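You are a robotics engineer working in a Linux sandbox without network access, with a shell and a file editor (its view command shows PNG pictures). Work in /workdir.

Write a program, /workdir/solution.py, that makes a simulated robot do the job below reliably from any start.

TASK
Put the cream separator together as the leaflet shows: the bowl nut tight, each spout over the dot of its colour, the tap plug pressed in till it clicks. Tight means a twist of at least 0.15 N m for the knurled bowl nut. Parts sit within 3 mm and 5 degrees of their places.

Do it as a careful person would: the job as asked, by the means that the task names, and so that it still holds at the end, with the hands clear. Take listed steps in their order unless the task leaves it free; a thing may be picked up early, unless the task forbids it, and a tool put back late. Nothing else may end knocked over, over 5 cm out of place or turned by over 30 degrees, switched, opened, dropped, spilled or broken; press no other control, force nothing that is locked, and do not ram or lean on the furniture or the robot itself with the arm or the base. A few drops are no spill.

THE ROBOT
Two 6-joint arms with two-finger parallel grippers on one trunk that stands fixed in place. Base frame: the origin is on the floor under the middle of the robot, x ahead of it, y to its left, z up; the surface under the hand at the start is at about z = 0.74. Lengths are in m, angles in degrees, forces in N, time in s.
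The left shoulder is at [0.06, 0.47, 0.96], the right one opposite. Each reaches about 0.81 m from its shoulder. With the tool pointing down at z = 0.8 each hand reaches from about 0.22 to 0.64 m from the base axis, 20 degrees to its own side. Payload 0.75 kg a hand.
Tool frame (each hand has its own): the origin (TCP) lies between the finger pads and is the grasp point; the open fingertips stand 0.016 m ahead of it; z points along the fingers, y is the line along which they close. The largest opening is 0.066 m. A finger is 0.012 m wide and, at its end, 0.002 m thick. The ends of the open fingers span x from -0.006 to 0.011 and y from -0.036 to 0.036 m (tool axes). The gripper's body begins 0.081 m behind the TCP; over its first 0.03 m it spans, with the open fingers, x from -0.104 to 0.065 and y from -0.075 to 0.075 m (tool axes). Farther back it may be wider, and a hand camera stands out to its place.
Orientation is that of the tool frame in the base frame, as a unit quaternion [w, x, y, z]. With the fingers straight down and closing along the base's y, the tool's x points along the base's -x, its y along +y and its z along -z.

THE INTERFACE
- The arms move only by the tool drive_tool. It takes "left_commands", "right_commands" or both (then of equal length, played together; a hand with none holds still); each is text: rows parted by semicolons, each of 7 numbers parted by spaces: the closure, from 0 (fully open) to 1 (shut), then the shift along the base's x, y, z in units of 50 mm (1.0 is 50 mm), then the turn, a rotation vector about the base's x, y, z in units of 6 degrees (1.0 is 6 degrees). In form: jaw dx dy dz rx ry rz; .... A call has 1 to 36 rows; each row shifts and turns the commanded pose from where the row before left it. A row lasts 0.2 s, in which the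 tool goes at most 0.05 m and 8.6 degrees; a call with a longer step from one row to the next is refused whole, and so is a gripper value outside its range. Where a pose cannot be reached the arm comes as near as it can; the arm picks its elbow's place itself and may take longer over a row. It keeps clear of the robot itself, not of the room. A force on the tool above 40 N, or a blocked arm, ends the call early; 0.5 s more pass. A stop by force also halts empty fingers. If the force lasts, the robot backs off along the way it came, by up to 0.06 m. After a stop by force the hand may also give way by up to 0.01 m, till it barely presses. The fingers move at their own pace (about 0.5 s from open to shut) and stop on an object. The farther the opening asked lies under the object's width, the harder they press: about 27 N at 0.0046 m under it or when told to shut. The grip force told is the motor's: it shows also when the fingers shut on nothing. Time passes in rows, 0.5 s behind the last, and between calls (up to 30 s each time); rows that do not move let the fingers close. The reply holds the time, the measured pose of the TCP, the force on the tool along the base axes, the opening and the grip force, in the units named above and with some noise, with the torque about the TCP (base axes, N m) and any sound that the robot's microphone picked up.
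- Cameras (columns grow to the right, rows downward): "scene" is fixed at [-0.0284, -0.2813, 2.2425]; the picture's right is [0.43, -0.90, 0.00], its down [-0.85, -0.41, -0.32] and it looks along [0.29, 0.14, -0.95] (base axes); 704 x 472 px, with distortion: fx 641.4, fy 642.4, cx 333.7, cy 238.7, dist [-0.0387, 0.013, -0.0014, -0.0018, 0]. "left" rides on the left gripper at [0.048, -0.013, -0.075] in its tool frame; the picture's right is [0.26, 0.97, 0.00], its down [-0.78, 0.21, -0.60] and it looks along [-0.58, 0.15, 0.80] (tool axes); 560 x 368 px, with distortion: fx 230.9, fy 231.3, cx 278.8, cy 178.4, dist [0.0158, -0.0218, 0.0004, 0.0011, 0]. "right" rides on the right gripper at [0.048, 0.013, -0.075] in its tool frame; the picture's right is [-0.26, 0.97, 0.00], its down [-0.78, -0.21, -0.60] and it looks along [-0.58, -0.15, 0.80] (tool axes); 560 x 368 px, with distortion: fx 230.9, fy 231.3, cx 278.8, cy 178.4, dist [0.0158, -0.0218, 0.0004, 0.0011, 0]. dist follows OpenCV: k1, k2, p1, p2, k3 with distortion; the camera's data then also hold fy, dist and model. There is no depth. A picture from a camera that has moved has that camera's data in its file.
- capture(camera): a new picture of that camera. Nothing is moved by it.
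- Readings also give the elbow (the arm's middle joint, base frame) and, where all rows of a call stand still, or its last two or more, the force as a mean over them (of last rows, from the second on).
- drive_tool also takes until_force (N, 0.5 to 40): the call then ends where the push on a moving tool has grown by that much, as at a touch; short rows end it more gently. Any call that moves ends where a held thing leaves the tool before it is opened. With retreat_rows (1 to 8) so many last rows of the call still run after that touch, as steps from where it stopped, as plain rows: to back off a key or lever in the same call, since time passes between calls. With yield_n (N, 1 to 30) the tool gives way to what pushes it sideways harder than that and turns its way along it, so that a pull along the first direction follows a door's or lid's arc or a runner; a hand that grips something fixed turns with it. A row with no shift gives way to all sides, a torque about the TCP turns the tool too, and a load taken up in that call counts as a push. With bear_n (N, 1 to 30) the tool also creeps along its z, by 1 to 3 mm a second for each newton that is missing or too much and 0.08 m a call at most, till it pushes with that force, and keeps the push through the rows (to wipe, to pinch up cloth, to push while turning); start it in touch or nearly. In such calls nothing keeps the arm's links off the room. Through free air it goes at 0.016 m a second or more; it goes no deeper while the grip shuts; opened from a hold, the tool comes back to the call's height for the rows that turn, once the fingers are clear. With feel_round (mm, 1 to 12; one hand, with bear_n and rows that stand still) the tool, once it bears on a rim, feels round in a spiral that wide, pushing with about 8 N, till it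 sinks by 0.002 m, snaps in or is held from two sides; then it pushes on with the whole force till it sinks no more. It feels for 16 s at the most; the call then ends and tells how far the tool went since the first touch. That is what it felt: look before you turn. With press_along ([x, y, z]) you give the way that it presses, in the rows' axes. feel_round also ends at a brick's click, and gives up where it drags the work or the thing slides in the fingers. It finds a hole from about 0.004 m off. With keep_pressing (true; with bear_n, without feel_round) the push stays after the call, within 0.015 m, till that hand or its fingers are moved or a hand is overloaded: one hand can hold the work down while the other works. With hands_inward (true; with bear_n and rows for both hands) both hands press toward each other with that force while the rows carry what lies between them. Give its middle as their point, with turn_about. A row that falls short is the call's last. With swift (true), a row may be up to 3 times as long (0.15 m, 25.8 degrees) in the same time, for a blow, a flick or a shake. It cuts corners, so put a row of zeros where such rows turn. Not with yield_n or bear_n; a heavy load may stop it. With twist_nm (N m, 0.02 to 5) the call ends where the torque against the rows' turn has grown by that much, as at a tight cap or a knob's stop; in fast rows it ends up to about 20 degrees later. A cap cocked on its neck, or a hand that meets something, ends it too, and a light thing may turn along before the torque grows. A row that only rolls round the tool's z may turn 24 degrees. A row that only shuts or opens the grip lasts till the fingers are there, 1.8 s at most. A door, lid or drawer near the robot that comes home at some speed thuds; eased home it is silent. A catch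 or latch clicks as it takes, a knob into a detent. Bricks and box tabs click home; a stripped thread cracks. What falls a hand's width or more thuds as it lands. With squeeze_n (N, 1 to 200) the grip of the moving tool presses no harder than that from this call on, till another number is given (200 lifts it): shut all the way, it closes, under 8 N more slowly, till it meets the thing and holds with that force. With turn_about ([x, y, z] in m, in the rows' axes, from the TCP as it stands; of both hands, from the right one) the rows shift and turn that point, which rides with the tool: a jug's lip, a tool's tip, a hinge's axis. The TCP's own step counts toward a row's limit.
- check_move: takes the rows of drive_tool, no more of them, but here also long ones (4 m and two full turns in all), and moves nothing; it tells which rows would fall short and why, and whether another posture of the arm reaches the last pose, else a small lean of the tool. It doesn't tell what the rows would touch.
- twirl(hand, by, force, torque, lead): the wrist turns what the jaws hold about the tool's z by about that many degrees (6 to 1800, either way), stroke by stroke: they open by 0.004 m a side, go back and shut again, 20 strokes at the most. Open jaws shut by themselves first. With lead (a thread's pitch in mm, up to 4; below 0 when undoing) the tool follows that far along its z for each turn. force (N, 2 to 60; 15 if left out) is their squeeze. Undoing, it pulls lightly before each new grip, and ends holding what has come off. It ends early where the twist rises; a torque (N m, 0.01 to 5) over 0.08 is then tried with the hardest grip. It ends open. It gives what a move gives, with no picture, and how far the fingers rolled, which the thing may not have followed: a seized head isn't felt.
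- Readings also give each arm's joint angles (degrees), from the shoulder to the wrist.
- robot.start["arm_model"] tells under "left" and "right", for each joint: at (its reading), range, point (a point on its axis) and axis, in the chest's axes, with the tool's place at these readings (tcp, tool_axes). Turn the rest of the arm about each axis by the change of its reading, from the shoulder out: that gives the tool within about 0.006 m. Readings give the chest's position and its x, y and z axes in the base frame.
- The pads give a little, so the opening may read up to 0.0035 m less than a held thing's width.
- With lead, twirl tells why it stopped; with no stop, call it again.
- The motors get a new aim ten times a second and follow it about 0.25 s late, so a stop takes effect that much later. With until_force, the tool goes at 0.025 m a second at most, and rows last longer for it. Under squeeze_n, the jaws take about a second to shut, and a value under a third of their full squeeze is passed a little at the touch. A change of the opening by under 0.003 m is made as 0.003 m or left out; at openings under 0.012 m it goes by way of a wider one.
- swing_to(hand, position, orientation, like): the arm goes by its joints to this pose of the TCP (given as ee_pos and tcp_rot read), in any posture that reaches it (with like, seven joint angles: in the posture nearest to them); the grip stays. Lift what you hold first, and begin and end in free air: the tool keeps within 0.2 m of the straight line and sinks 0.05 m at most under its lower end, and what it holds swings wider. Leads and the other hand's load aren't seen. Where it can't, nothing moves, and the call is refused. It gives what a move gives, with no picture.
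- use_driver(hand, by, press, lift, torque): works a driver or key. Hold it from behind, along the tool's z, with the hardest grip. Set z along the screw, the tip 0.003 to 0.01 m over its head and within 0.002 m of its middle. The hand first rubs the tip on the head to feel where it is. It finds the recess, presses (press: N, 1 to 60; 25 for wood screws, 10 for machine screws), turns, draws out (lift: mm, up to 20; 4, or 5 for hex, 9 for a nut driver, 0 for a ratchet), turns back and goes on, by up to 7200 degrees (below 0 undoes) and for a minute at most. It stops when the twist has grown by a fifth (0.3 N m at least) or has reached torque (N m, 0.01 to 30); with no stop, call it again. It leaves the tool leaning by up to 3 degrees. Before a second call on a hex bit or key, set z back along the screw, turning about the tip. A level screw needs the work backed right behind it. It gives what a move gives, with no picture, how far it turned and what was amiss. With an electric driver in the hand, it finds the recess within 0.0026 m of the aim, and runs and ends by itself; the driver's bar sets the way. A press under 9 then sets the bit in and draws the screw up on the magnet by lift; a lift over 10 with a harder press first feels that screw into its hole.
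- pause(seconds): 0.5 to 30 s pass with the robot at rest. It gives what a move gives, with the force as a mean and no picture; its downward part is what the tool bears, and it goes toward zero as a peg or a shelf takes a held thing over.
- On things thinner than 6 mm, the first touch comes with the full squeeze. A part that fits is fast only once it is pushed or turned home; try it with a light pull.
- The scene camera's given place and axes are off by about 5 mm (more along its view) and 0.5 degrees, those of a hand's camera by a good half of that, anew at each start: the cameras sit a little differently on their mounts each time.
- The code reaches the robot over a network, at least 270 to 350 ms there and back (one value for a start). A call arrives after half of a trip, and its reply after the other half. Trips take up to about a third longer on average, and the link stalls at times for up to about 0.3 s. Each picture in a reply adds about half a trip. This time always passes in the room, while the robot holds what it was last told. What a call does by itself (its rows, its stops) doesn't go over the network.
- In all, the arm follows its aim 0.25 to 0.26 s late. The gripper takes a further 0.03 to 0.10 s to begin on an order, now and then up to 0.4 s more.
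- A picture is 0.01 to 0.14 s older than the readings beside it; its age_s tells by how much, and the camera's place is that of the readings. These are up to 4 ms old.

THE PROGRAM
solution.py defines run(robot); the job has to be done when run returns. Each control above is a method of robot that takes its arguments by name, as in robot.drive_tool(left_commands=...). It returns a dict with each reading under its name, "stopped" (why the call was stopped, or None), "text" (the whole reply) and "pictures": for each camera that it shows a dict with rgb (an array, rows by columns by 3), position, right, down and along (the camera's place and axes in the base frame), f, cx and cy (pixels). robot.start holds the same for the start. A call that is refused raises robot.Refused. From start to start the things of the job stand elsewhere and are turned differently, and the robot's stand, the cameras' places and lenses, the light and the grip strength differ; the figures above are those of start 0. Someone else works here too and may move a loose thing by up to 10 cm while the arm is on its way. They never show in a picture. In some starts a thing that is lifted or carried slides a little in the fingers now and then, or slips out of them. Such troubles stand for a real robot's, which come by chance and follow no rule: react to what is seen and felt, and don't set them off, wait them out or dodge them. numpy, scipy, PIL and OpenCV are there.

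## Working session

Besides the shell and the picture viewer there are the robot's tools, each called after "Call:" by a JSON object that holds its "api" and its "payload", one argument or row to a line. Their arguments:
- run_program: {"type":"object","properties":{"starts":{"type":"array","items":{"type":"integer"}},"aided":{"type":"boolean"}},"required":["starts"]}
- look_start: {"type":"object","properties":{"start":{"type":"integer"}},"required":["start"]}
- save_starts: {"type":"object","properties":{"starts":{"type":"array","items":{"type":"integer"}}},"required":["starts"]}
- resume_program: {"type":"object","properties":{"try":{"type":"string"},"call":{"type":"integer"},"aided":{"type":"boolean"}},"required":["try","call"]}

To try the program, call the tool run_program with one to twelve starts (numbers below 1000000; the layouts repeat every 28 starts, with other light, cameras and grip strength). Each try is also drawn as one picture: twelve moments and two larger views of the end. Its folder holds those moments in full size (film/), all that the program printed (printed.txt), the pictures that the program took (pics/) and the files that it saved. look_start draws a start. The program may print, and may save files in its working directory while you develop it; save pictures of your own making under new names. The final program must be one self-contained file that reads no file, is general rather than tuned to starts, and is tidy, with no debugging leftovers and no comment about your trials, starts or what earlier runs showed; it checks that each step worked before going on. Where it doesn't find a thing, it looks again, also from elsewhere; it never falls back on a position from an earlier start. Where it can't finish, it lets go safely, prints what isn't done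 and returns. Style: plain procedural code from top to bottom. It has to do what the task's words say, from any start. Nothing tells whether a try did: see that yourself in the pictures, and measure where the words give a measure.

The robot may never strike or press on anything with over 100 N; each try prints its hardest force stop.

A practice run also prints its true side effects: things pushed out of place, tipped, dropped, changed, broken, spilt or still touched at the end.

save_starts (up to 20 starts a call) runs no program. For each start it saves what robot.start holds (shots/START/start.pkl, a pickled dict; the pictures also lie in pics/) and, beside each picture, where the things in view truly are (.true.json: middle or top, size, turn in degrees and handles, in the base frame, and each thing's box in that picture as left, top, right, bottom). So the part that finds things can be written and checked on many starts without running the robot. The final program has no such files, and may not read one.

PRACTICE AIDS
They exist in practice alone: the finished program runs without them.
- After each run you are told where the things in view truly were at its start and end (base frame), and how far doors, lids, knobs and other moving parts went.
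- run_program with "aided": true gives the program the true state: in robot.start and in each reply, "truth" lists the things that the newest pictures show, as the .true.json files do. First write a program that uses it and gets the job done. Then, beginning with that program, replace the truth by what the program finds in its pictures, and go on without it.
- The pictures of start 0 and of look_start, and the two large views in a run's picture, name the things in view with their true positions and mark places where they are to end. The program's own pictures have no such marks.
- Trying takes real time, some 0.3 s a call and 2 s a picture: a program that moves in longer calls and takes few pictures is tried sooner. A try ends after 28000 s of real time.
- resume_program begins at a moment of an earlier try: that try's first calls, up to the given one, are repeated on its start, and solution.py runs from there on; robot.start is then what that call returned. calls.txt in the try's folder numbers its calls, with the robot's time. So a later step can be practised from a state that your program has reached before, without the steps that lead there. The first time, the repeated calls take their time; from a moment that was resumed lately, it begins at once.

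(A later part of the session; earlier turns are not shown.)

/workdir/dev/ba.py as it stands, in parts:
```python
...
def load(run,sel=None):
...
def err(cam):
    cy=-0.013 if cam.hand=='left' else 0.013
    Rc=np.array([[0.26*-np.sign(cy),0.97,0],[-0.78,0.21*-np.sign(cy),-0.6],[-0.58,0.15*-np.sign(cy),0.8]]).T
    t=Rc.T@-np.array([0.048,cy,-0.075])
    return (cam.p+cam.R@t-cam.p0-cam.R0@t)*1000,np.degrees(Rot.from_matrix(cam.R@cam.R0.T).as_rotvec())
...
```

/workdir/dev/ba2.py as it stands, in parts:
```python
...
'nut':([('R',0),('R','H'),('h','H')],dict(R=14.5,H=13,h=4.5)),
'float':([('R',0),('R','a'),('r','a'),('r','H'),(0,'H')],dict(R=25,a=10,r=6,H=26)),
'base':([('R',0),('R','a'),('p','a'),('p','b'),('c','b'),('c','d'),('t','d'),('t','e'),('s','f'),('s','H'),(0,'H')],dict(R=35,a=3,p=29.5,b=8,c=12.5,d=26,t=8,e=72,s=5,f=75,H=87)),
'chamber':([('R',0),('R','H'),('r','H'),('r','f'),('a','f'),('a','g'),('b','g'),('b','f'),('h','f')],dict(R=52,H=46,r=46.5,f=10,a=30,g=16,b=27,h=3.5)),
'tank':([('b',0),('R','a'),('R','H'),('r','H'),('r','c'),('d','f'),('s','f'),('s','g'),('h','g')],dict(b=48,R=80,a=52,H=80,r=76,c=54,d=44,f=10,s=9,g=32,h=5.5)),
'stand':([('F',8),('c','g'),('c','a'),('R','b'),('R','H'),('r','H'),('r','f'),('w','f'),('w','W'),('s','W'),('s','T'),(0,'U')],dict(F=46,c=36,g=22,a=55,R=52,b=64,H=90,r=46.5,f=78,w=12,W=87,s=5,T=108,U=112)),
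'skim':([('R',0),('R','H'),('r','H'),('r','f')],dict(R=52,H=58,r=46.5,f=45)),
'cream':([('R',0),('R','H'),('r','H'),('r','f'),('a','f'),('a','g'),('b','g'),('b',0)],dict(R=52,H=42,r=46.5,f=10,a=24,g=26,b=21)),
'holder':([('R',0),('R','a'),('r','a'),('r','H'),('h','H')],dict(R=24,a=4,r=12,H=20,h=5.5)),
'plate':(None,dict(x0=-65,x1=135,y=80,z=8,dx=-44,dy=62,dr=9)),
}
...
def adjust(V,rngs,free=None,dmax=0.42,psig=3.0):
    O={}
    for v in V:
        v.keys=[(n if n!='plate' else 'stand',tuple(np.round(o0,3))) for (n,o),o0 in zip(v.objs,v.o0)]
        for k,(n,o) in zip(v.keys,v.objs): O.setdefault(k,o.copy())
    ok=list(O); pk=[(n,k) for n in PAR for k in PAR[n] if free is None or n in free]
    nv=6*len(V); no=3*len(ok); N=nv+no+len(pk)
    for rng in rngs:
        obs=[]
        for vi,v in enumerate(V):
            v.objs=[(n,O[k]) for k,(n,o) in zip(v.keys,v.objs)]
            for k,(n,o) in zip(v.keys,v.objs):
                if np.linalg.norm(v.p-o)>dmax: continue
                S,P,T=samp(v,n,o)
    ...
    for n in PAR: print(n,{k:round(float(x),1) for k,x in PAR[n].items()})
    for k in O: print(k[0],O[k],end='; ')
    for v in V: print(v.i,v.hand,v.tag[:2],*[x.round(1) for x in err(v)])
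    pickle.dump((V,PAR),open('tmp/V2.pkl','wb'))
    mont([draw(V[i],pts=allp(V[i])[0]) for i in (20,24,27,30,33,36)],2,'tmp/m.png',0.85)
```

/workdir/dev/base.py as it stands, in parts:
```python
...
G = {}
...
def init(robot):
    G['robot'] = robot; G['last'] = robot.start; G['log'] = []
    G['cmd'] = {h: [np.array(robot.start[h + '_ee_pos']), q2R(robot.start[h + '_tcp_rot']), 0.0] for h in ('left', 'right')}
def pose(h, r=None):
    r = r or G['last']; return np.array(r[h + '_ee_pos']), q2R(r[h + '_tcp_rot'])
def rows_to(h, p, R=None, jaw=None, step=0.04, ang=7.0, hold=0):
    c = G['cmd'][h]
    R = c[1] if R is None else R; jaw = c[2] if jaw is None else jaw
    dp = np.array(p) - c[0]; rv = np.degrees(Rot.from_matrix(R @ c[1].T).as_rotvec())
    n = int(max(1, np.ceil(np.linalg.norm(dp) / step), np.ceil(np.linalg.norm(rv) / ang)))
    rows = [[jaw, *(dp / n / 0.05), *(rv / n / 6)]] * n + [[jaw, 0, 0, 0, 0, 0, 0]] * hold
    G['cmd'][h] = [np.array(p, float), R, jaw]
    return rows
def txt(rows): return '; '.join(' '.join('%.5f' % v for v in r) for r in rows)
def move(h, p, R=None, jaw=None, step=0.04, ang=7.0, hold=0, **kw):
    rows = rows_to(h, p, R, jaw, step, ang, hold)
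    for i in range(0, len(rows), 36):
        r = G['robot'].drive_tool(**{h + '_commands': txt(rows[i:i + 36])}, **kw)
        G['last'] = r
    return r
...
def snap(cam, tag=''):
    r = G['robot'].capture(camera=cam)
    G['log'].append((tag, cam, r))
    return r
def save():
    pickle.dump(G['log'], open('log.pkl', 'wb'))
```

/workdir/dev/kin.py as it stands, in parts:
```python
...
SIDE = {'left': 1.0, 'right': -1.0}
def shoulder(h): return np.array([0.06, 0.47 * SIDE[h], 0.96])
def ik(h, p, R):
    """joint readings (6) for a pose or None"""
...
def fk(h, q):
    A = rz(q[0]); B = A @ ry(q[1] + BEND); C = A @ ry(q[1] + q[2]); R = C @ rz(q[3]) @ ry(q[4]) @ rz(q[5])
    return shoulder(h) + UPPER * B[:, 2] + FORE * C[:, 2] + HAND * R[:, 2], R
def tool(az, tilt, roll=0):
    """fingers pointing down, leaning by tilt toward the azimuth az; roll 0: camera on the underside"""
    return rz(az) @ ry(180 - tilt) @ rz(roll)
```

View /workdir/tmp/m.png

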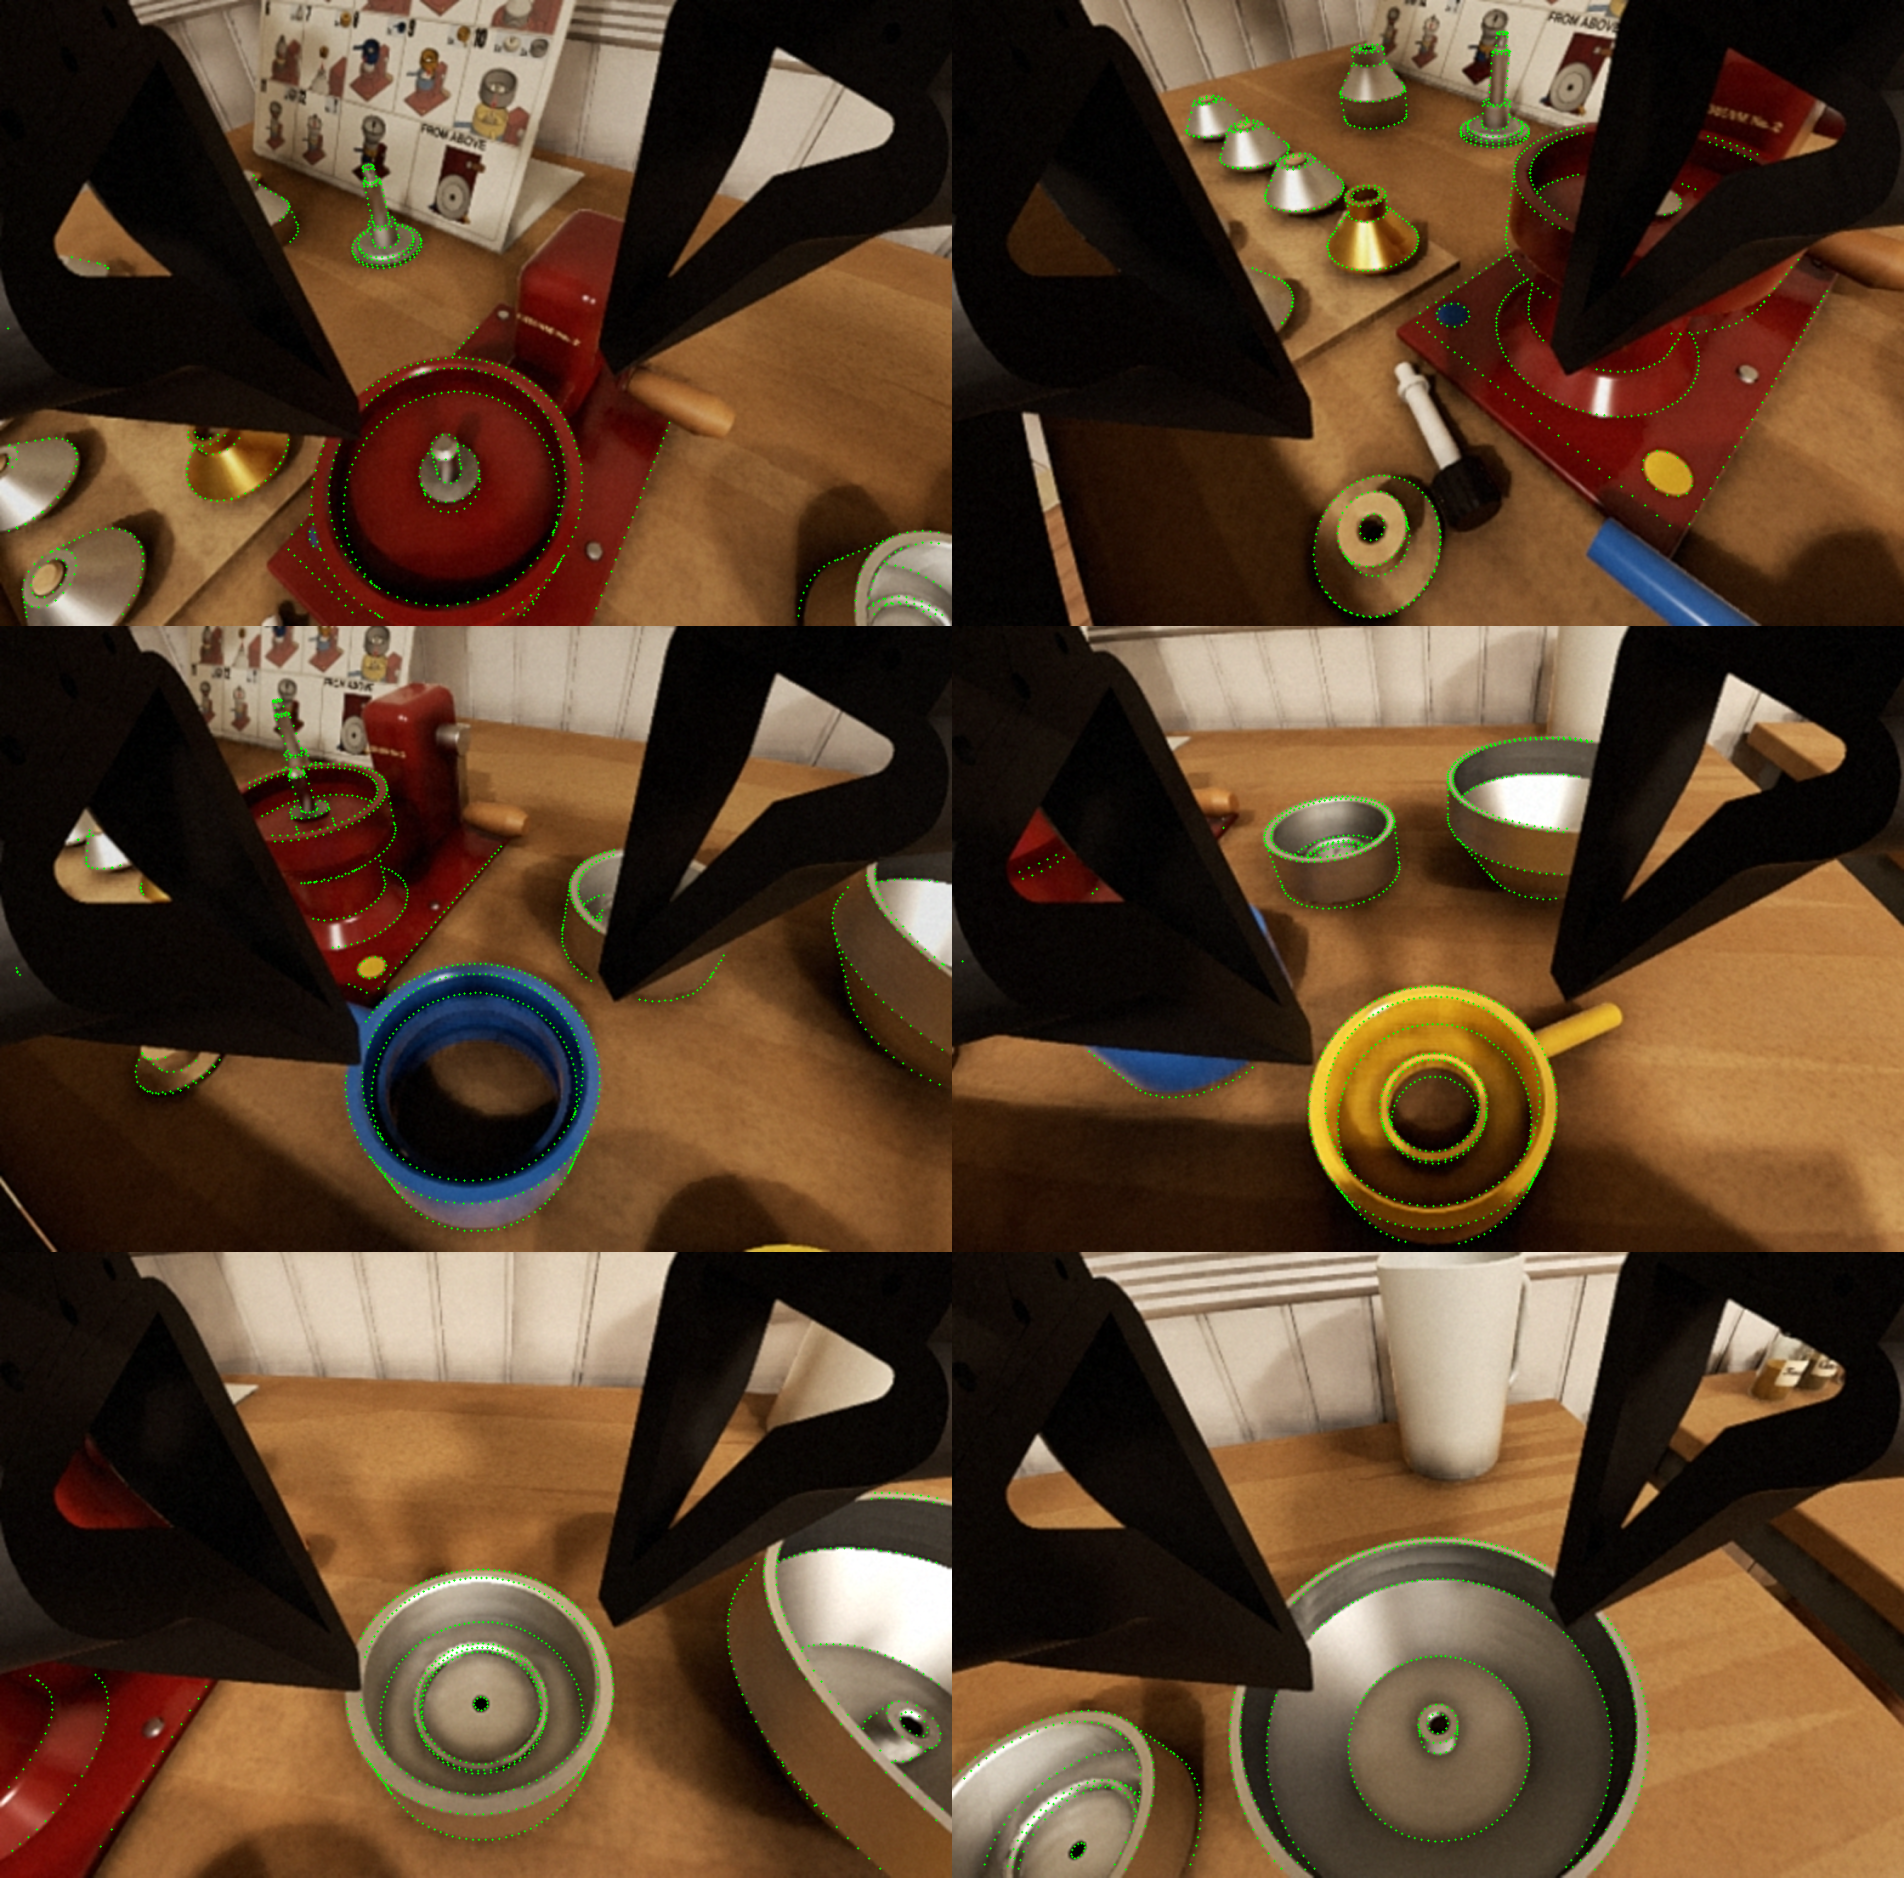

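```bash
cd /workdir; python3 - <<'E'
import re
s=open('dev/ba2.py').read()
s=s.replace("'chamber':([('R',0),","'chamber':([('R','z'),").replace("dict(R=52,H=46,r=46.5,f=10,","dict(z=5,R=52,H=46,r=46.5,f=10,")
s=s.replace("'skim':([('R',0),('R','H'),('r','H'),('r','f')],dict(R=52,H=58,r=46.5,f=45))","'skim':([('R','z'),('R','H'),('r','H'),('r','f'),('i','f'),('i','g')],dict(z=5,R=52,H=58,r=45.5,f=42,i=40,g=30))")
s=s.replace("'cream':([('R',0),","'cream':([('R','z'),").replace("dict(R=52,H=42,r=46.5,f=10,a=24,g=26,b=21)","dict(z=5,R=52,H=42,r=45.5,f=14,a=25,g=21,b=21.5)")
s=s.replace("x0=-65,x1=135,y=80,z=8","x0=-73,x1=135,y=78,z=7").replace("s=9,g=32,h=5.5","s=10,g=26,h=5.5").replace("a=52,H=80,r=76,c=54,d=44","a=50,H=80,r=76,c=50,d=47").replace("H=90,r=46.5,f=78","H=96,r=46,f=78").replace("'float':([('R',0),('R','a'),('r','a'),('r','H'),(0,'H')],dict(R=25,a=10,r=6,H=26))","'float':([('R',0),('R','a'),('r','a'),('r','H'),(0,'H')],dict(R=25,a=10,r=6.5,H=26))")
s=s.replace("if free is None or n in free]","if (free is None or n in free) and (n,k) not in FIX]")
s=s.replace("PAR={n:","FIX={(n,'H') for n in 'disc ring hood nut float base chamber tank skim cream holder'.split()}|{('brass','T')}\nPAR={n:")
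s=s.replace("    for k in O: print(k[0],O[k],end='; ')\n    for v in V: print(v.i,v.hand,v.tag[:2],*[x.round(1) for x in err(v)])\n","    print([(k[0],O[k]) for k in O if k[0] in ('stand','holder')])\n")
s=s.replace("for i in (20,24,27,30,33,36)],2,'tmp/m.png',0.85)","for i in (21,27,17,6)],2,'tmp/m.png',0.85)")
open('dev/ba2.py','w').write(s)
E
python3 dev/ba2.py | tail -16
cat > dev/errfit.py <<'E'
import sys; sys.path.insert(0,'dev')
from ba2 import *
exec(open('dev/base.py').read()); exec(open('dev/kin.py').read())
V,_=pickle.load(open('tmp/V2.pkl','rb'))
for h in ('left','right'):
    W=[v for v in V if v.hand==h and v.i not in (18,16,15,34,35,36,31,32,33,6)]
    M=[];
    for v in W:
        p,R=pose(h,v.tag[5]); M.append((R.T@(v.p0-p),Rot.from_matrix(R.T@v.R0).as_rotvec()))
    t=np.mean([m[0] for m in M],0); Rc=Rot.from_rotvec([m[1] for m in M]).mean().as_matrix(); print(h,t,Rc.T,np.std([m[0] for m in M],0))
    Q=[]
    for v in W:
        R=v.R0@Rc.T; p=v.p0-R@t; Q.append(ik(h,p,R))
    Q=np.array(Q); 
    for v,q in zip(W,Q):
        R=v.R@Rc.T; p=v.p-R@t; qt=ik(h,p,R); d=v.tag[5]
        print(v.i,q.round(0),(qt-q).round(2),d[h+'_contact_force'],d[h+'_wrist_torque'])
    def res(x):
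        o=[]
        for v,q in zip(W,Q):
            p,R=fk(h,q+x[:6]); pc=p+R@(t+x[6:9]/1000); Rw=R@Rot.from_rotvec(np.radians(x[9:12])).as_matrix()@Rc
            piv=v.R@np.array([0,-0.08,0.15]); pw=Rw@np.array([0,-0.08,0.15])
            o+=list((pc+pw-v.p-piv)*1000)+list(2*np.degrees(Rot.from_matrix(Rw@v.R.T).as_rotvec()))
        return np.r_[o,x[6:9]/3,x[9:12]/0.3]
    s=least_squares(res,np.zeros(12)); print(s.x.round(2)); print((s.fun[:-6].reshape(-1,6)/[1,1,1,2,2,2]).round(1))
E
python3 dev/errfit.py
```

```text
2 19095 0.283
disc {'R': 29.2, 'e': 2.0, 'r': 12.8, 'H': 24.3, 'h': 8.5}
brass {'R': 29.0, 'e': 2.1, 'r': 11.6, 'H': 23.8, 'T': 34.3, 'h': 8.1}
ring {'r': 29.7, 'R': 34.9, 'H': 5.0}
hood {'R': 35.3, 'a': 27.5, 'r': 16.2, 'b': 54.3, 'H': 66.0, 'h': 7.8}
nut {'R': 14.6, 'H': 13.0, 'h': 4.4}
float {'R': 25.1, 'a': 10.9, 'r': 6.9, 'H': 26.0}
base {'R': 35.2, 'a': 4.7, 'p': 27.8, 'b': 8.9, 'c': 13.0, 'd': 30.4, 't': 7.8, 'e': 72.4, 's': 4.3, 'f': 74.1, 'H': 87.0}
chamber {'z': 8.2, 'R': 52.1, 'H': 46.0, 'r': 46.3, 'f': 10.6, 'a': 30.2, 'g': 14.2, 'b': 27.7, 'h': 3.2}
tank {'b': 44.1, 'R': 80.1, 'a': 50.1, 'H': 80.0, 'r': 76.2, 'c': 50.6, 'd': 47.8, 'f': 11.1, 's': 9.9, 'g': 25.6, 'h': 4.5}
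stand {'F': 50.0, 'c': 35.2, 'g': 22.1, 'a': 56.1, 'R': 52.0, 'b': 67.4, 'H': 96.4, 'r': 45.7, 'f': 76.0, 'w': 12.1, 'W': 88.2, 's': 4.9, 'T': 111.0, 'U': 112.0}
skim {'z': 8.7, 'R': 52.1, 'H': 58.0, 'r': 45.3, 'f': 43.0, 'i': 42.5, 'g': 29.2}
cream {'z': 8.5, 'R': 52.1, 'H': 42.0, 'r': 45.4, 'f': 16.9, 'a': 25.0, 'g': 21.0, 'b': 21.5}
holder {'R': 24.1, 'a': 4.6, 'r': 12.1, 'H': 20.0, 'h': 4.4}
plate {'x0': -71.9, 'x1': 135.0, 'y': 77.1, 'z': 6.9, 'dx': -43.3, 'dy': 62.4, 'dr': 9.3}
[('stand', array([ 0.4048, -0.1005,  0.74  ])), ('holder', array([ 0.2596, -0.1005,  0.74  ]))]
left [ 0.0486 -0.0128 -0.0747] [[ 0.2563  0.9666  0.0012]
 [-0.7751  0.2063 -0.5973]
 [-0.5776  0.1521  0.802 ]] [0.0002 0.0002 0.0002]
0 [-48.  22.  83.  -1.  75.   1.] [ 1.56  1.05 -1.6  -2.55  1.37 -4.  ] [1.9, -1.9, 5.6] [0.24, 0.09, 0.04]
1 [-48.  41.  66.  -1.  87.   1.] [ 1.33  0.99 -1.66 -2.33  1.29 -4.22] [-8.6, 9.9, 0.7] [-0.19, -0.07, 0.0]
2 [-48.  21. 104.  -1.  47.   1.] [ 1.48  0.79 -1.22 -2.68  1.06 -3.9 ] [9.6, -11.1, -3.2] [0.24, 0.19, -0.04]
3 [-55.  37.  59.  -1.  84.   0.] [ 1.45  1.37 -2.58 -2.56  2.09 -4.22] [-11.1, 15.3, -3.1] [-0.28, -0.09, 0.0]
4 [-55.  33.  84.  -1.  55.   1.] [ 1.5   0.68 -1.28 -2.87  1.14 -3.88] [9.7, -15.5, -2.6] [0.3, 0.12, -0.03]
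5 [-40.  45.  57.  -1.  68.   1.] [ 1.42  1.39 -2.65 -2.8   1.94 -4.12] [2.1, -1.5, 4.4] [0.14, 0.24, 0.01]
7 [-25.  32.  67.  -1.  81.   0.] [ 1.21  1.87 -3.18 -2.34  2.39 -4.55] [-14.7, 6.7, -2.3] [-0.17, -0.15, 0.0]
8 [-25.  58.  35.  -1. 102.   0.] [ 1.14  3.66 -6.93 -2.37  4.23 -4.6 ] [-24.8, 11.5, -1.4] [-0.22, -0.25, -0.01]
9 [-25.  30.  89.  -1.  53.   1.] [ 1.19  1.23 -2.17 -2.41  1.92 -4.48] [14.8, -7.5, -4.0] [0.15, 0.24, 0.05]
10 [-12.  39.  60.  -1.  81.   1.] [ 1.08  1.71 -3.04 -2.24  2.15 -4.7 ] [3.8, -1.2, 4.6] [0.02, 0.29, 0.01]
11 [-12.  36.  85.  -1.  51.   2.] [ 0.91  1.31 -2.39 -1.88  2.07 -5.26] [16.0, -3.9, -4.9] [0.15, 0.25, -0.03]
12 [-36. -10. 129.  -1.  61.   1.] [ 2.07  1.14 -0.75 -2.67  0.26 -3.29] [4.4, -2.6, 3.1] [0.22, 0.21, -0.01]
13 [-36.  11. 120.  -1.  64.   1.] [ 1.53  1.08 -0.98 -2.23  0.54 -4.06] [-8.8, 6.8, 0.6] [-0.21, -0.16, 0.05]
14 [-36.  -8. 145.  -2.  34.   3.] [ 1.82  1.35 -0.97 -2.89  0.25 -3.41] [8.6, -7.9, -3.8] [0.24, 0.2, -0.03]
17 [-13. -12. 151.  -1.  32.   2.] [ 1.33  1.71 -1.25 -2.38  0.36 -4.4 ] [10.9, -3.0, -3.8] [0.11, 0.3, -0.04]
[ 0.87 -0.26 -0.1  -2.2   0.92 -4.82 -5.88  2.7   2.75  0.17  0.15 -0.01]
[[-0.7 -1.1 -0.3  0.1 -0.2  0.1]
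 [-0.5 -0.3 -0.7  0.2 -0.   0.1]
 [ 0.2 -0.7  0.3  0.1  0.   0. ]
 [-0.5 -1.  -1.2  0.  -0.2  0.1]
 [ 0.4 -0.9 -0.2  0.4 -0.1 -0. ]
 [ 0.1 -0.3  0.4  0.3 -0.1  0.1]
 [-0.9  0.7 -0.3 -0.2 -0.3 -0. ]
 [-0.7  1.  -0.5 -0.  -0.3  0.2]
 [ 0.5  0.7  0.4 -0.1 -0.2 -0.1]
 [-0.8  0.9 -0.  -0.1 -0.1 -0. ]
 [ 0.4  1.2  0.8 -0.4 -0.2 -0.3]
 [-0.9 -0.7  0.5  0.3 -0.   0.1]
 [-0.7 -0.1  0.1  0.1  0.1  0.1]
 [-0.1  0.1  0.9  0.1  0.1 -0.1]
 [-0.2  1.2  0.7 -0.2 -0.1 -0.2]]
right [ 0.0481  0.0125 -0.0753] [[-0.2558  0.9667  0.0013]
 [-0.7762 -0.2046 -0.5964]
 [-0.5763 -0.1536  0.8027]] [0.0003 0.0002 0.0002]
19 [45. 37. 47.  1. 98. -0.] [ 0.03  1.16 -2.23 -0.69  2.88 -3.25] [19.6, 19.2, 5.8] [-0.19, 0.27, -0.02]
20 [45. 26. 81.  1. 65. -1.] [-0.02  0.58 -1.05 -0.65  2.3  -3.26] [14.2, 12.8, 0.6] [-0.24, 0.22, 0.03]
21 [ 45.  -1. 125.   6.  17.  -6.] [-0.2   0.47 -0.65  0.2   2.16 -4.15] [8.5, 9.8, -1.4] [-0.27, 0.22, 0.07]
22 [58. 22. 84.  1. 74. -1.] [-0.34  0.83 -1.57 -0.41  3.01 -3.69] [-7.6, -13.8, -3.3] [0.24, -0.18, -0.02]
23 [ 57.  50.  50.   1. 100.  -1.] [-0.04  1.06 -2.17 -0.83  3.1  -3.26] [-12.7, -21.3, -0.6] [0.3, -0.13, 0.03]
24 [ 58.  22. 105.   2.  45.  -2.] [-0.02  0.23 -0.6  -0.9   2.33 -3.09] [7.1, 13.1, -3.9] [-0.3, 0.15, 0.03]
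25 [ 38.  -3. 113.   2.  71.  -1.] [-0.19  0.68 -0.9  -0.56  2.07 -3.55] [9.7, 7.5, -0.8] [0.24, -0.18, -0.03]
26 [38. 19. 97.  1. 83. -1.] [-0.04  0.69 -1.29 -0.71  2.49 -3.35] [-10.8, -8.2, -1.5] [0.22, -0.25, 0.01]
27 [ 38.  -5. 133.   2.  43.  -2.] [-0.33  0.57 -0.8  -0.38  2.14 -3.8 ] [9.9, 7.3, -1.8] [-0.19, 0.29, 0.01]
28 [ 14. -25. 134.   1.  71.  -2.] [ 0.13  1.1  -0.84 -0.43  1.54 -3.25] [8.7, 0.6, 0.8] [0.14, -0.26, 0.02]
29 [ 15.   2. 124.   1.  74.  -1.] [ 0.31  1.02 -1.47 -0.58  2.41 -3.02] [-11.0, -4.4, -1.7] [0.15, -0.32, -0.07]
30 [ 14. -27. 154.   2.  43.  -3.] [ 0.05  1.28 -0.9  -0.23  1.51 -3.54] [10.4, 4.2, -0.7] [-0.14, 0.31, 0.04]
[-0.29  0.25 -0.41 -0.69  2.04 -3.52 -2.42  1.5  -0.54 -0.08  0.02 -0.02]
[[ 0.2 -1.2 -0.6  0.   0.1 -0.1]
 [ 0.6 -0.4  0.3 -0.   0.1  0. ]
 [ 0.7  0.1  2.1 -0.2 -0.3 -0. ]
 [-0.3  1.2 -1.   0.2 -0.4 -0. ]
 [-0.5  0.3 -1.6  0.2  0.2 -0.1]
 [ 0.6  2.  -0.1  0.2  0.1  0.1]
 [-0.7  0.4  0.5 -0.1  0.  -0.1]
 [-0.9  0.1 -1.1  0.1  0.1 -0.1]
 [-0.4  1.   0.7 -0.1 -0.1 -0. ]
 [-1.6 -1.2  1.5 -0.2  0.1 -0. ]
 [-1.9 -1.4 -0.7  0.2 -0.  -0.1]
 [-1.2 -1.2  1.6 -0.3 -0.1 -0. ]]
```

View /workdir/tmp/m.png

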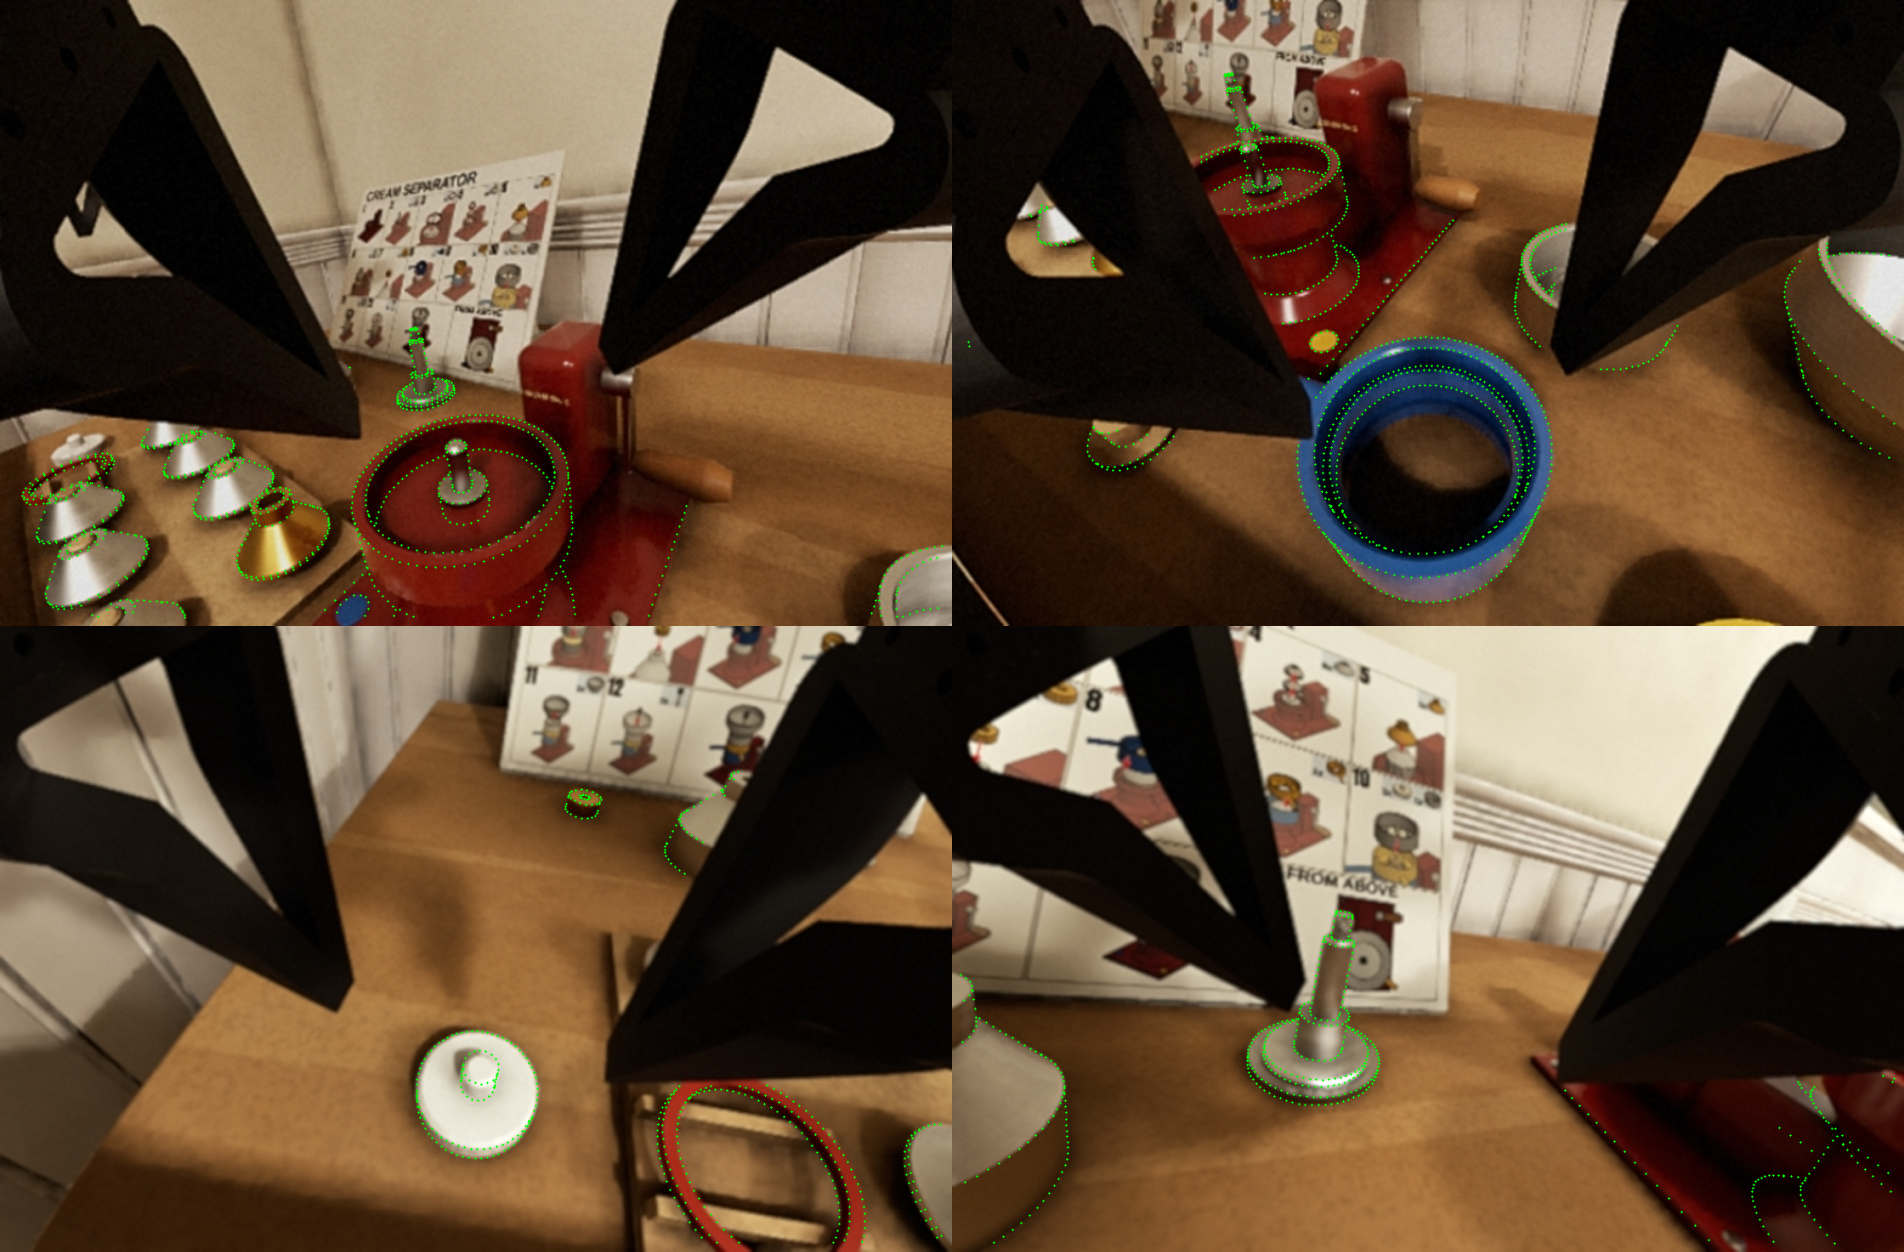

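```bash
cd /workdir
python3 - <<'E'
import json,glob
print({tuple(t['foot_top_z']) for f in glob.glob('shots/*/pics/000_scene.true.json') for t in json.load(open(f))['things'] if t['name'] in('milk tank','cone disc','sealing ring','brass top disc')})
import pickle
print([pickle.load(open(f'shots/{s}/start.pkl','rb'))['arm_model']['left']['point'][1] for s in range(0,30,4)])
E
cat > dev/e3.py <<'E'
def goq(h, q, hold=3, tag=''):
    q0 = ik(h, *G['cmd'][h][:2]); n = int(max(1, np.ceil(np.abs(q - q0).max() / 3.0))); rows = []
    for k in range(1, n + 1): rows += rows_to(h, *fk(h, q0 + (q - q0) * k / n), step=0.049, ang=8.5)
    rows += [[G['cmd'][h][2], 0, 0, 0, 0, 0, 0]] * hold
    for i in range(0, len(rows), 36): r = G['robot'].drive_tool(**{h + '_commands': txt(rows[i:i + 36])})
    G['last'] = r; G['log'].append((tag, h, q, {k: v for k, v in r.items() if k not in ('text', 'pictures')}))
def run(robot):
    init(robot); rng = np.random.default_rng(int(robot.start['left_ee_pos'][0] * 1e4))
    move('right', [0.35, -0.4, 1.05], tool(20, 0)); move('left', [0.35, 0.4, 1.05], tool(-20, 0))
    for h in ('left', 'right'):
        s = SIDE[h]
        home = ik(h, [0.4, 0.4 * s, 1.1], tool(-15 * s, 40))
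        goq(h, home, tag='big')
        for j in (0, 0.25, 0.5, 0.75, 1.0):
            move(h, G['cmd'][h][0], jaw=j, hold=6); snap(h, ('finger', j, G['last'][h + '_gripper_width'], pose(h)))
        move(h, G['cmd'][h][0], jaw=0, hold=1)
        q = ik(h, [0.45, -0.08 * s, 0.97], tool(-55 * s, 45, 10))
        goq(h, q, tag='big')
        for d in [1.5] + [-0.3] * 10 + [0.3] * 10:
            q = q + d; goq(h, q, tag='small')
        q = q - 3; goq(h, q, hold=0, tag='settle')
        for k in range(4): goq(h, q, hold=0, tag='settle')
        for k in range(14):
            while True:
                p = rng.uniform([0.28, 0.0, 0.93], [0.5, 0.45, 1.1]) * [1, s, 1]; d = p - shoulder(h)
                q = ik(h, p, tool(np.degrees(np.arctan2(d[1], d[0])) + rng.uniform(-40, 40), rng.uniform(0, 50), rng.uniform(-20, 20)))
                if q is not None and q[4] > 20 and 35 < q[2] < 150 and q[4] < 110: break
            sg = rng.choice([-1, 1], 6)
            goq(h, q, hold=0, tag='pre'); goq(h, q + 3 * sg, tag='dir'); goq(h, q, tag='dir')
        goq(h, home, tag='big')
    save()
E
cat dev/base.py dev/kin.py dev/e3.py > solution.py
```

```text
{(0.759, 0.784), (0.759, 0.794), (0.74, 0.82), (0.758, 0.763)}
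[[0.06, 0.47, 0.0], [0.06, 0.47, 0.0], [0.06, 0.47, 0.0], [0.06, 0.47, 0.0], [0.06, 0.47, 0.0], [0.06, 0.47, 0.0], [0.06, 0.47, 0.0], [0.06, 0.47, 0.0]]
```

Call:
{"api": "run_program", "payload": {
  "starts": [1,2,3]
}}

```text
start 1: the program ran to its end; ended at 378 s after 166 calls; force stops 0; side effects: none; picture: runs/006_start1/film.png
truly, at the start (base frame, m): bowl base middle [0.53, 0.053, 0.783], turned 146.0 degrees; sealing ring middle [0.256, 0.296, 0.76], turned -84.0 degrees; cone disc middle [0.265, 0.206, 0.772], turned -84.0 degrees; cone disc middle [0.274, 0.117, 0.772], turned -84.0 degrees; cone disc middle [0.284, 0.027, 0.772], turned -84.0 degrees; cone disc middle [0.345, 0.305, 0.772], turned -84.0 degrees; cone disc middle [0.354, 0.216, 0.772], turned -84.0 degrees; cone disc middle [0.364, 0.126, 0.772], turned -84.0 degrees; brass top disc middle [0.373, 0.037, 0.777], turned -84.0 degrees; bowl hood middle [0.48, 0.248, 0.773], turned 88.0 degrees; skim milk spout middle [0.396, -0.235, 0.769], turned 70.0 degrees; cream spout middle [0.253, -0.447, 0.761], turned -93.0 degrees; float chamber middle [0.602, -0.242, 0.763], turned -67.0 degrees; milk float middle [0.559, 0.395, 0.753], turned 74.0 degrees; milk tank middle [0.589, -0.454, 0.78], turned -92.0 degrees; knurled bowl nut middle [0.583, 0.31, 0.746], turned 8.0 degrees
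truly, at the end (base frame, m): bowl base middle [0.53, 0.053, 0.783], turned 146.0 degrees; sealing ring middle [0.256, 0.296, 0.76], turned -84.0 degrees; cone disc middle [0.265, 0.206, 0.772], turned -84.0 degrees; cone disc middle [0.274, 0.117, 0.772], turned -84.0 degrees; cone disc middle [0.284, 0.027, 0.772], turned -84.0 degrees; cone disc middle [0.345, 0.305, 0.772], turned -84.0 degrees; cone disc middle [0.354, 0.216, 0.772], turned -84.0 degrees; cone disc middle [0.364, 0.126, 0.772], turned -84.0 degrees; brass top disc middle [0.373, 0.037, 0.777], turned -84.0 degrees; bowl hood middle [0.48, 0.248, 0.773], turned 88.0 degrees; skim milk spout middle [0.396, -0.235, 0.769], turned 70.0 degrees; cream spout middle [0.253, -0.447, 0.761], turned -93.0 degrees; float chamber middle [0.602, -0.242, 0.763], turned -67.0 degrees; milk float middle [0.559, 0.395, 0.753], turned 74.0 degrees; milk tank middle [0.589, -0.454, 0.78], turned -92.0 degrees; knurled bowl nut middle [0.583, 0.31, 0.746], turned 8.0 degrees

start 2: the program ran to its end; ended at 372 s after 167 calls; force stops 0; side effects: none; picture: runs/006_start2/film.png
truly, at the start (base frame, m): bowl base middle [0.6, 0.119, 0.783], turned -73.0 degrees; sealing ring middle [0.286, 0.348, 0.76], turned -83.0 degrees; cone disc middle [0.298, 0.259, 0.772], turned -83.0 degrees; cone disc middle [0.309, 0.17, 0.772], turned -83.0 degrees; cone disc middle [0.32, 0.08, 0.772], turned -83.0 degrees; cone disc middle [0.376, 0.359, 0.772], turned -83.0 degrees; cone disc middle [0.387, 0.27, 0.772], turned -83.0 degrees; cone disc middle [0.398, 0.181, 0.772], turned -83.0 degrees; brass top disc middle [0.41, 0.092, 0.777], turned -83.0 degrees; bowl hood middle [0.553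, 0.427, 0.773], turned -7.0 degrees; skim milk spout middle [0.353, -0.213, 0.769], turned -18.0 degrees; cream spout middle [0.289, -0.394, 0.761], turned -91.0 degrees; float chamber middle [0.692, -0.189, 0.763], turned 146.0 degrees; milk float middle [0.407, 0.471, 0.753], turned -121.0 degrees; milk tank middle [0.557, -0.503, 0.78], turned 143.0 degrees; knurled bowl nut middle [0.582, 0.221, 0.746], turned 167.0 degrees
truly, at the end (base frame, m): bowl base middle [0.6, 0.119, 0.783], turned -73.0 degrees; sealing ring middle [0.286, 0.348, 0.76], turned -83.0 degrees; cone disc middle [0.309, 0.17, 0.772], turned -83.0 degrees; cone disc middle [0.32, 0.08, 0.772], turned -83.0 degrees; cone disc middle [0.376, 0.359, 0.772], turned -83.0 degrees; cone disc middle [0.398, 0.181, 0.772], turned -83.0 degrees; brass top disc middle [0.41, 0.092, 0.777], turned -83.0 degrees; bowl hood middle [0.553, 0.427, 0.773], turned -7.0 degrees; skim milk spout middle [0.353, -0.213, 0.769], turned -18.0 degrees; cream spout middle [0.289, -0.394, 0.761], turned -91.0 degrees; float chamber middle [0.692, -0.189, 0.763], turned 146.0 degrees; milk float middle [0.407, 0.471, 0.753], turned -121.0 degrees; milk tank middle [0.557, -0.503, 0.78], turned 143.0 degrees; knurled bowl nut middle [0.582, 0.221, 0.746], turned 167.0 degrees; tap plug middle [0.521, -0.257, 0.75], turned -72.0 degrees; draining board middle [0.348, 0.22, 0.763], turned -83.0 degrees

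start 3: the program ran to its end; ended at 377 s after 167 calls; force stops 0; side effects: none; picture: runs/006_start3/film.png
truly, at the start (base frame, m): bowl base middle [0.504, 0.04, 0.783], turned 14.0 degrees; sealing ring middle [0.304, 0.325, 0.76], turned -92.0 degrees; cone disc middle [0.301, 0.235, 0.772], turned -92.0 degrees; cone disc middle [0.297, 0.146, 0.772], turned -92.0 degrees; cone disc middle [0.294, 0.056, 0.772], turned -92.0 degrees; cone disc middle [0.394, 0.322, 0.772], turned -92.0 degrees; cone disc middle [0.391, 0.232, 0.772], turned -92.0 degrees; cone disc middle [0.387, 0.142, 0.772], turned -92.0 degrees; brass top disc middle [0.384, 0.052, 0.777], turned -92.0 degrees; bowl hood middle [0.516, 0.172, 0.773], turned -8.0 degrees; skim milk spout middle [0.331, -0.268, 0.769], turned -15.0 degrees; cream spout middle [0.273, -0.475, 0.761], turned -113.0 degrees; float chamber middle [0.576, -0.302, 0.763], turned -47.0 degrees; milk float middle [0.519, 0.269, 0.753], turned 5.0 degrees; milk tank middle [0.513, -0.475, 0.78], turned 2.0 degrees; knurled bowl nut middle [0.469, 0.368, 0.746], turned 89.0 degrees
truly, at the end (base frame, m): bowl base middle [0.504, 0.04, 0.783], turned 14.0 degrees; sealing ring middle [0.304, 0.325, 0.76], turned -92.0 degrees; cone disc middle [0.301, 0.235, 0.772], turned -92.0 degrees; cone disc middle [0.297, 0.146, 0.772], turned -92.0 degrees; cone disc middle [0.294, 0.056, 0.772], turned -92.0 degrees; cone disc middle [0.394, 0.322, 0.772], turned -92.0 degrees; cone disc middle [0.391, 0.232, 0.772], turned -92.0 degrees; cone disc middle [0.387, 0.142, 0.772], turned -92.0 degrees; brass top disc middle [0.384, 0.052, 0.777], turned -92.0 degrees; bowl hood middle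 [0.516, 0.172, 0.773], turned -8.0 degrees; skim milk spout middle [0.331, -0.268, 0.769], turned -15.0 degrees; cream spout middle [0.273, -0.475, 0.761], turned -113.0 degrees; float chamber middle [0.576, -0.302, 0.763], turned -47.0 degrees; milk float middle [0.519, 0.269, 0.753], turned 5.0 degrees; milk tank middle [0.513, -0.475, 0.78], turned 2.0 degrees; knurled bowl nut middle [0.469, 0.368, 0.746], turned 89.0 degrees
```

```bash
ls /workdir/runs
```

```text
002_start1
004_start0
005_start0
006_start1
006_start2
006_start3
```

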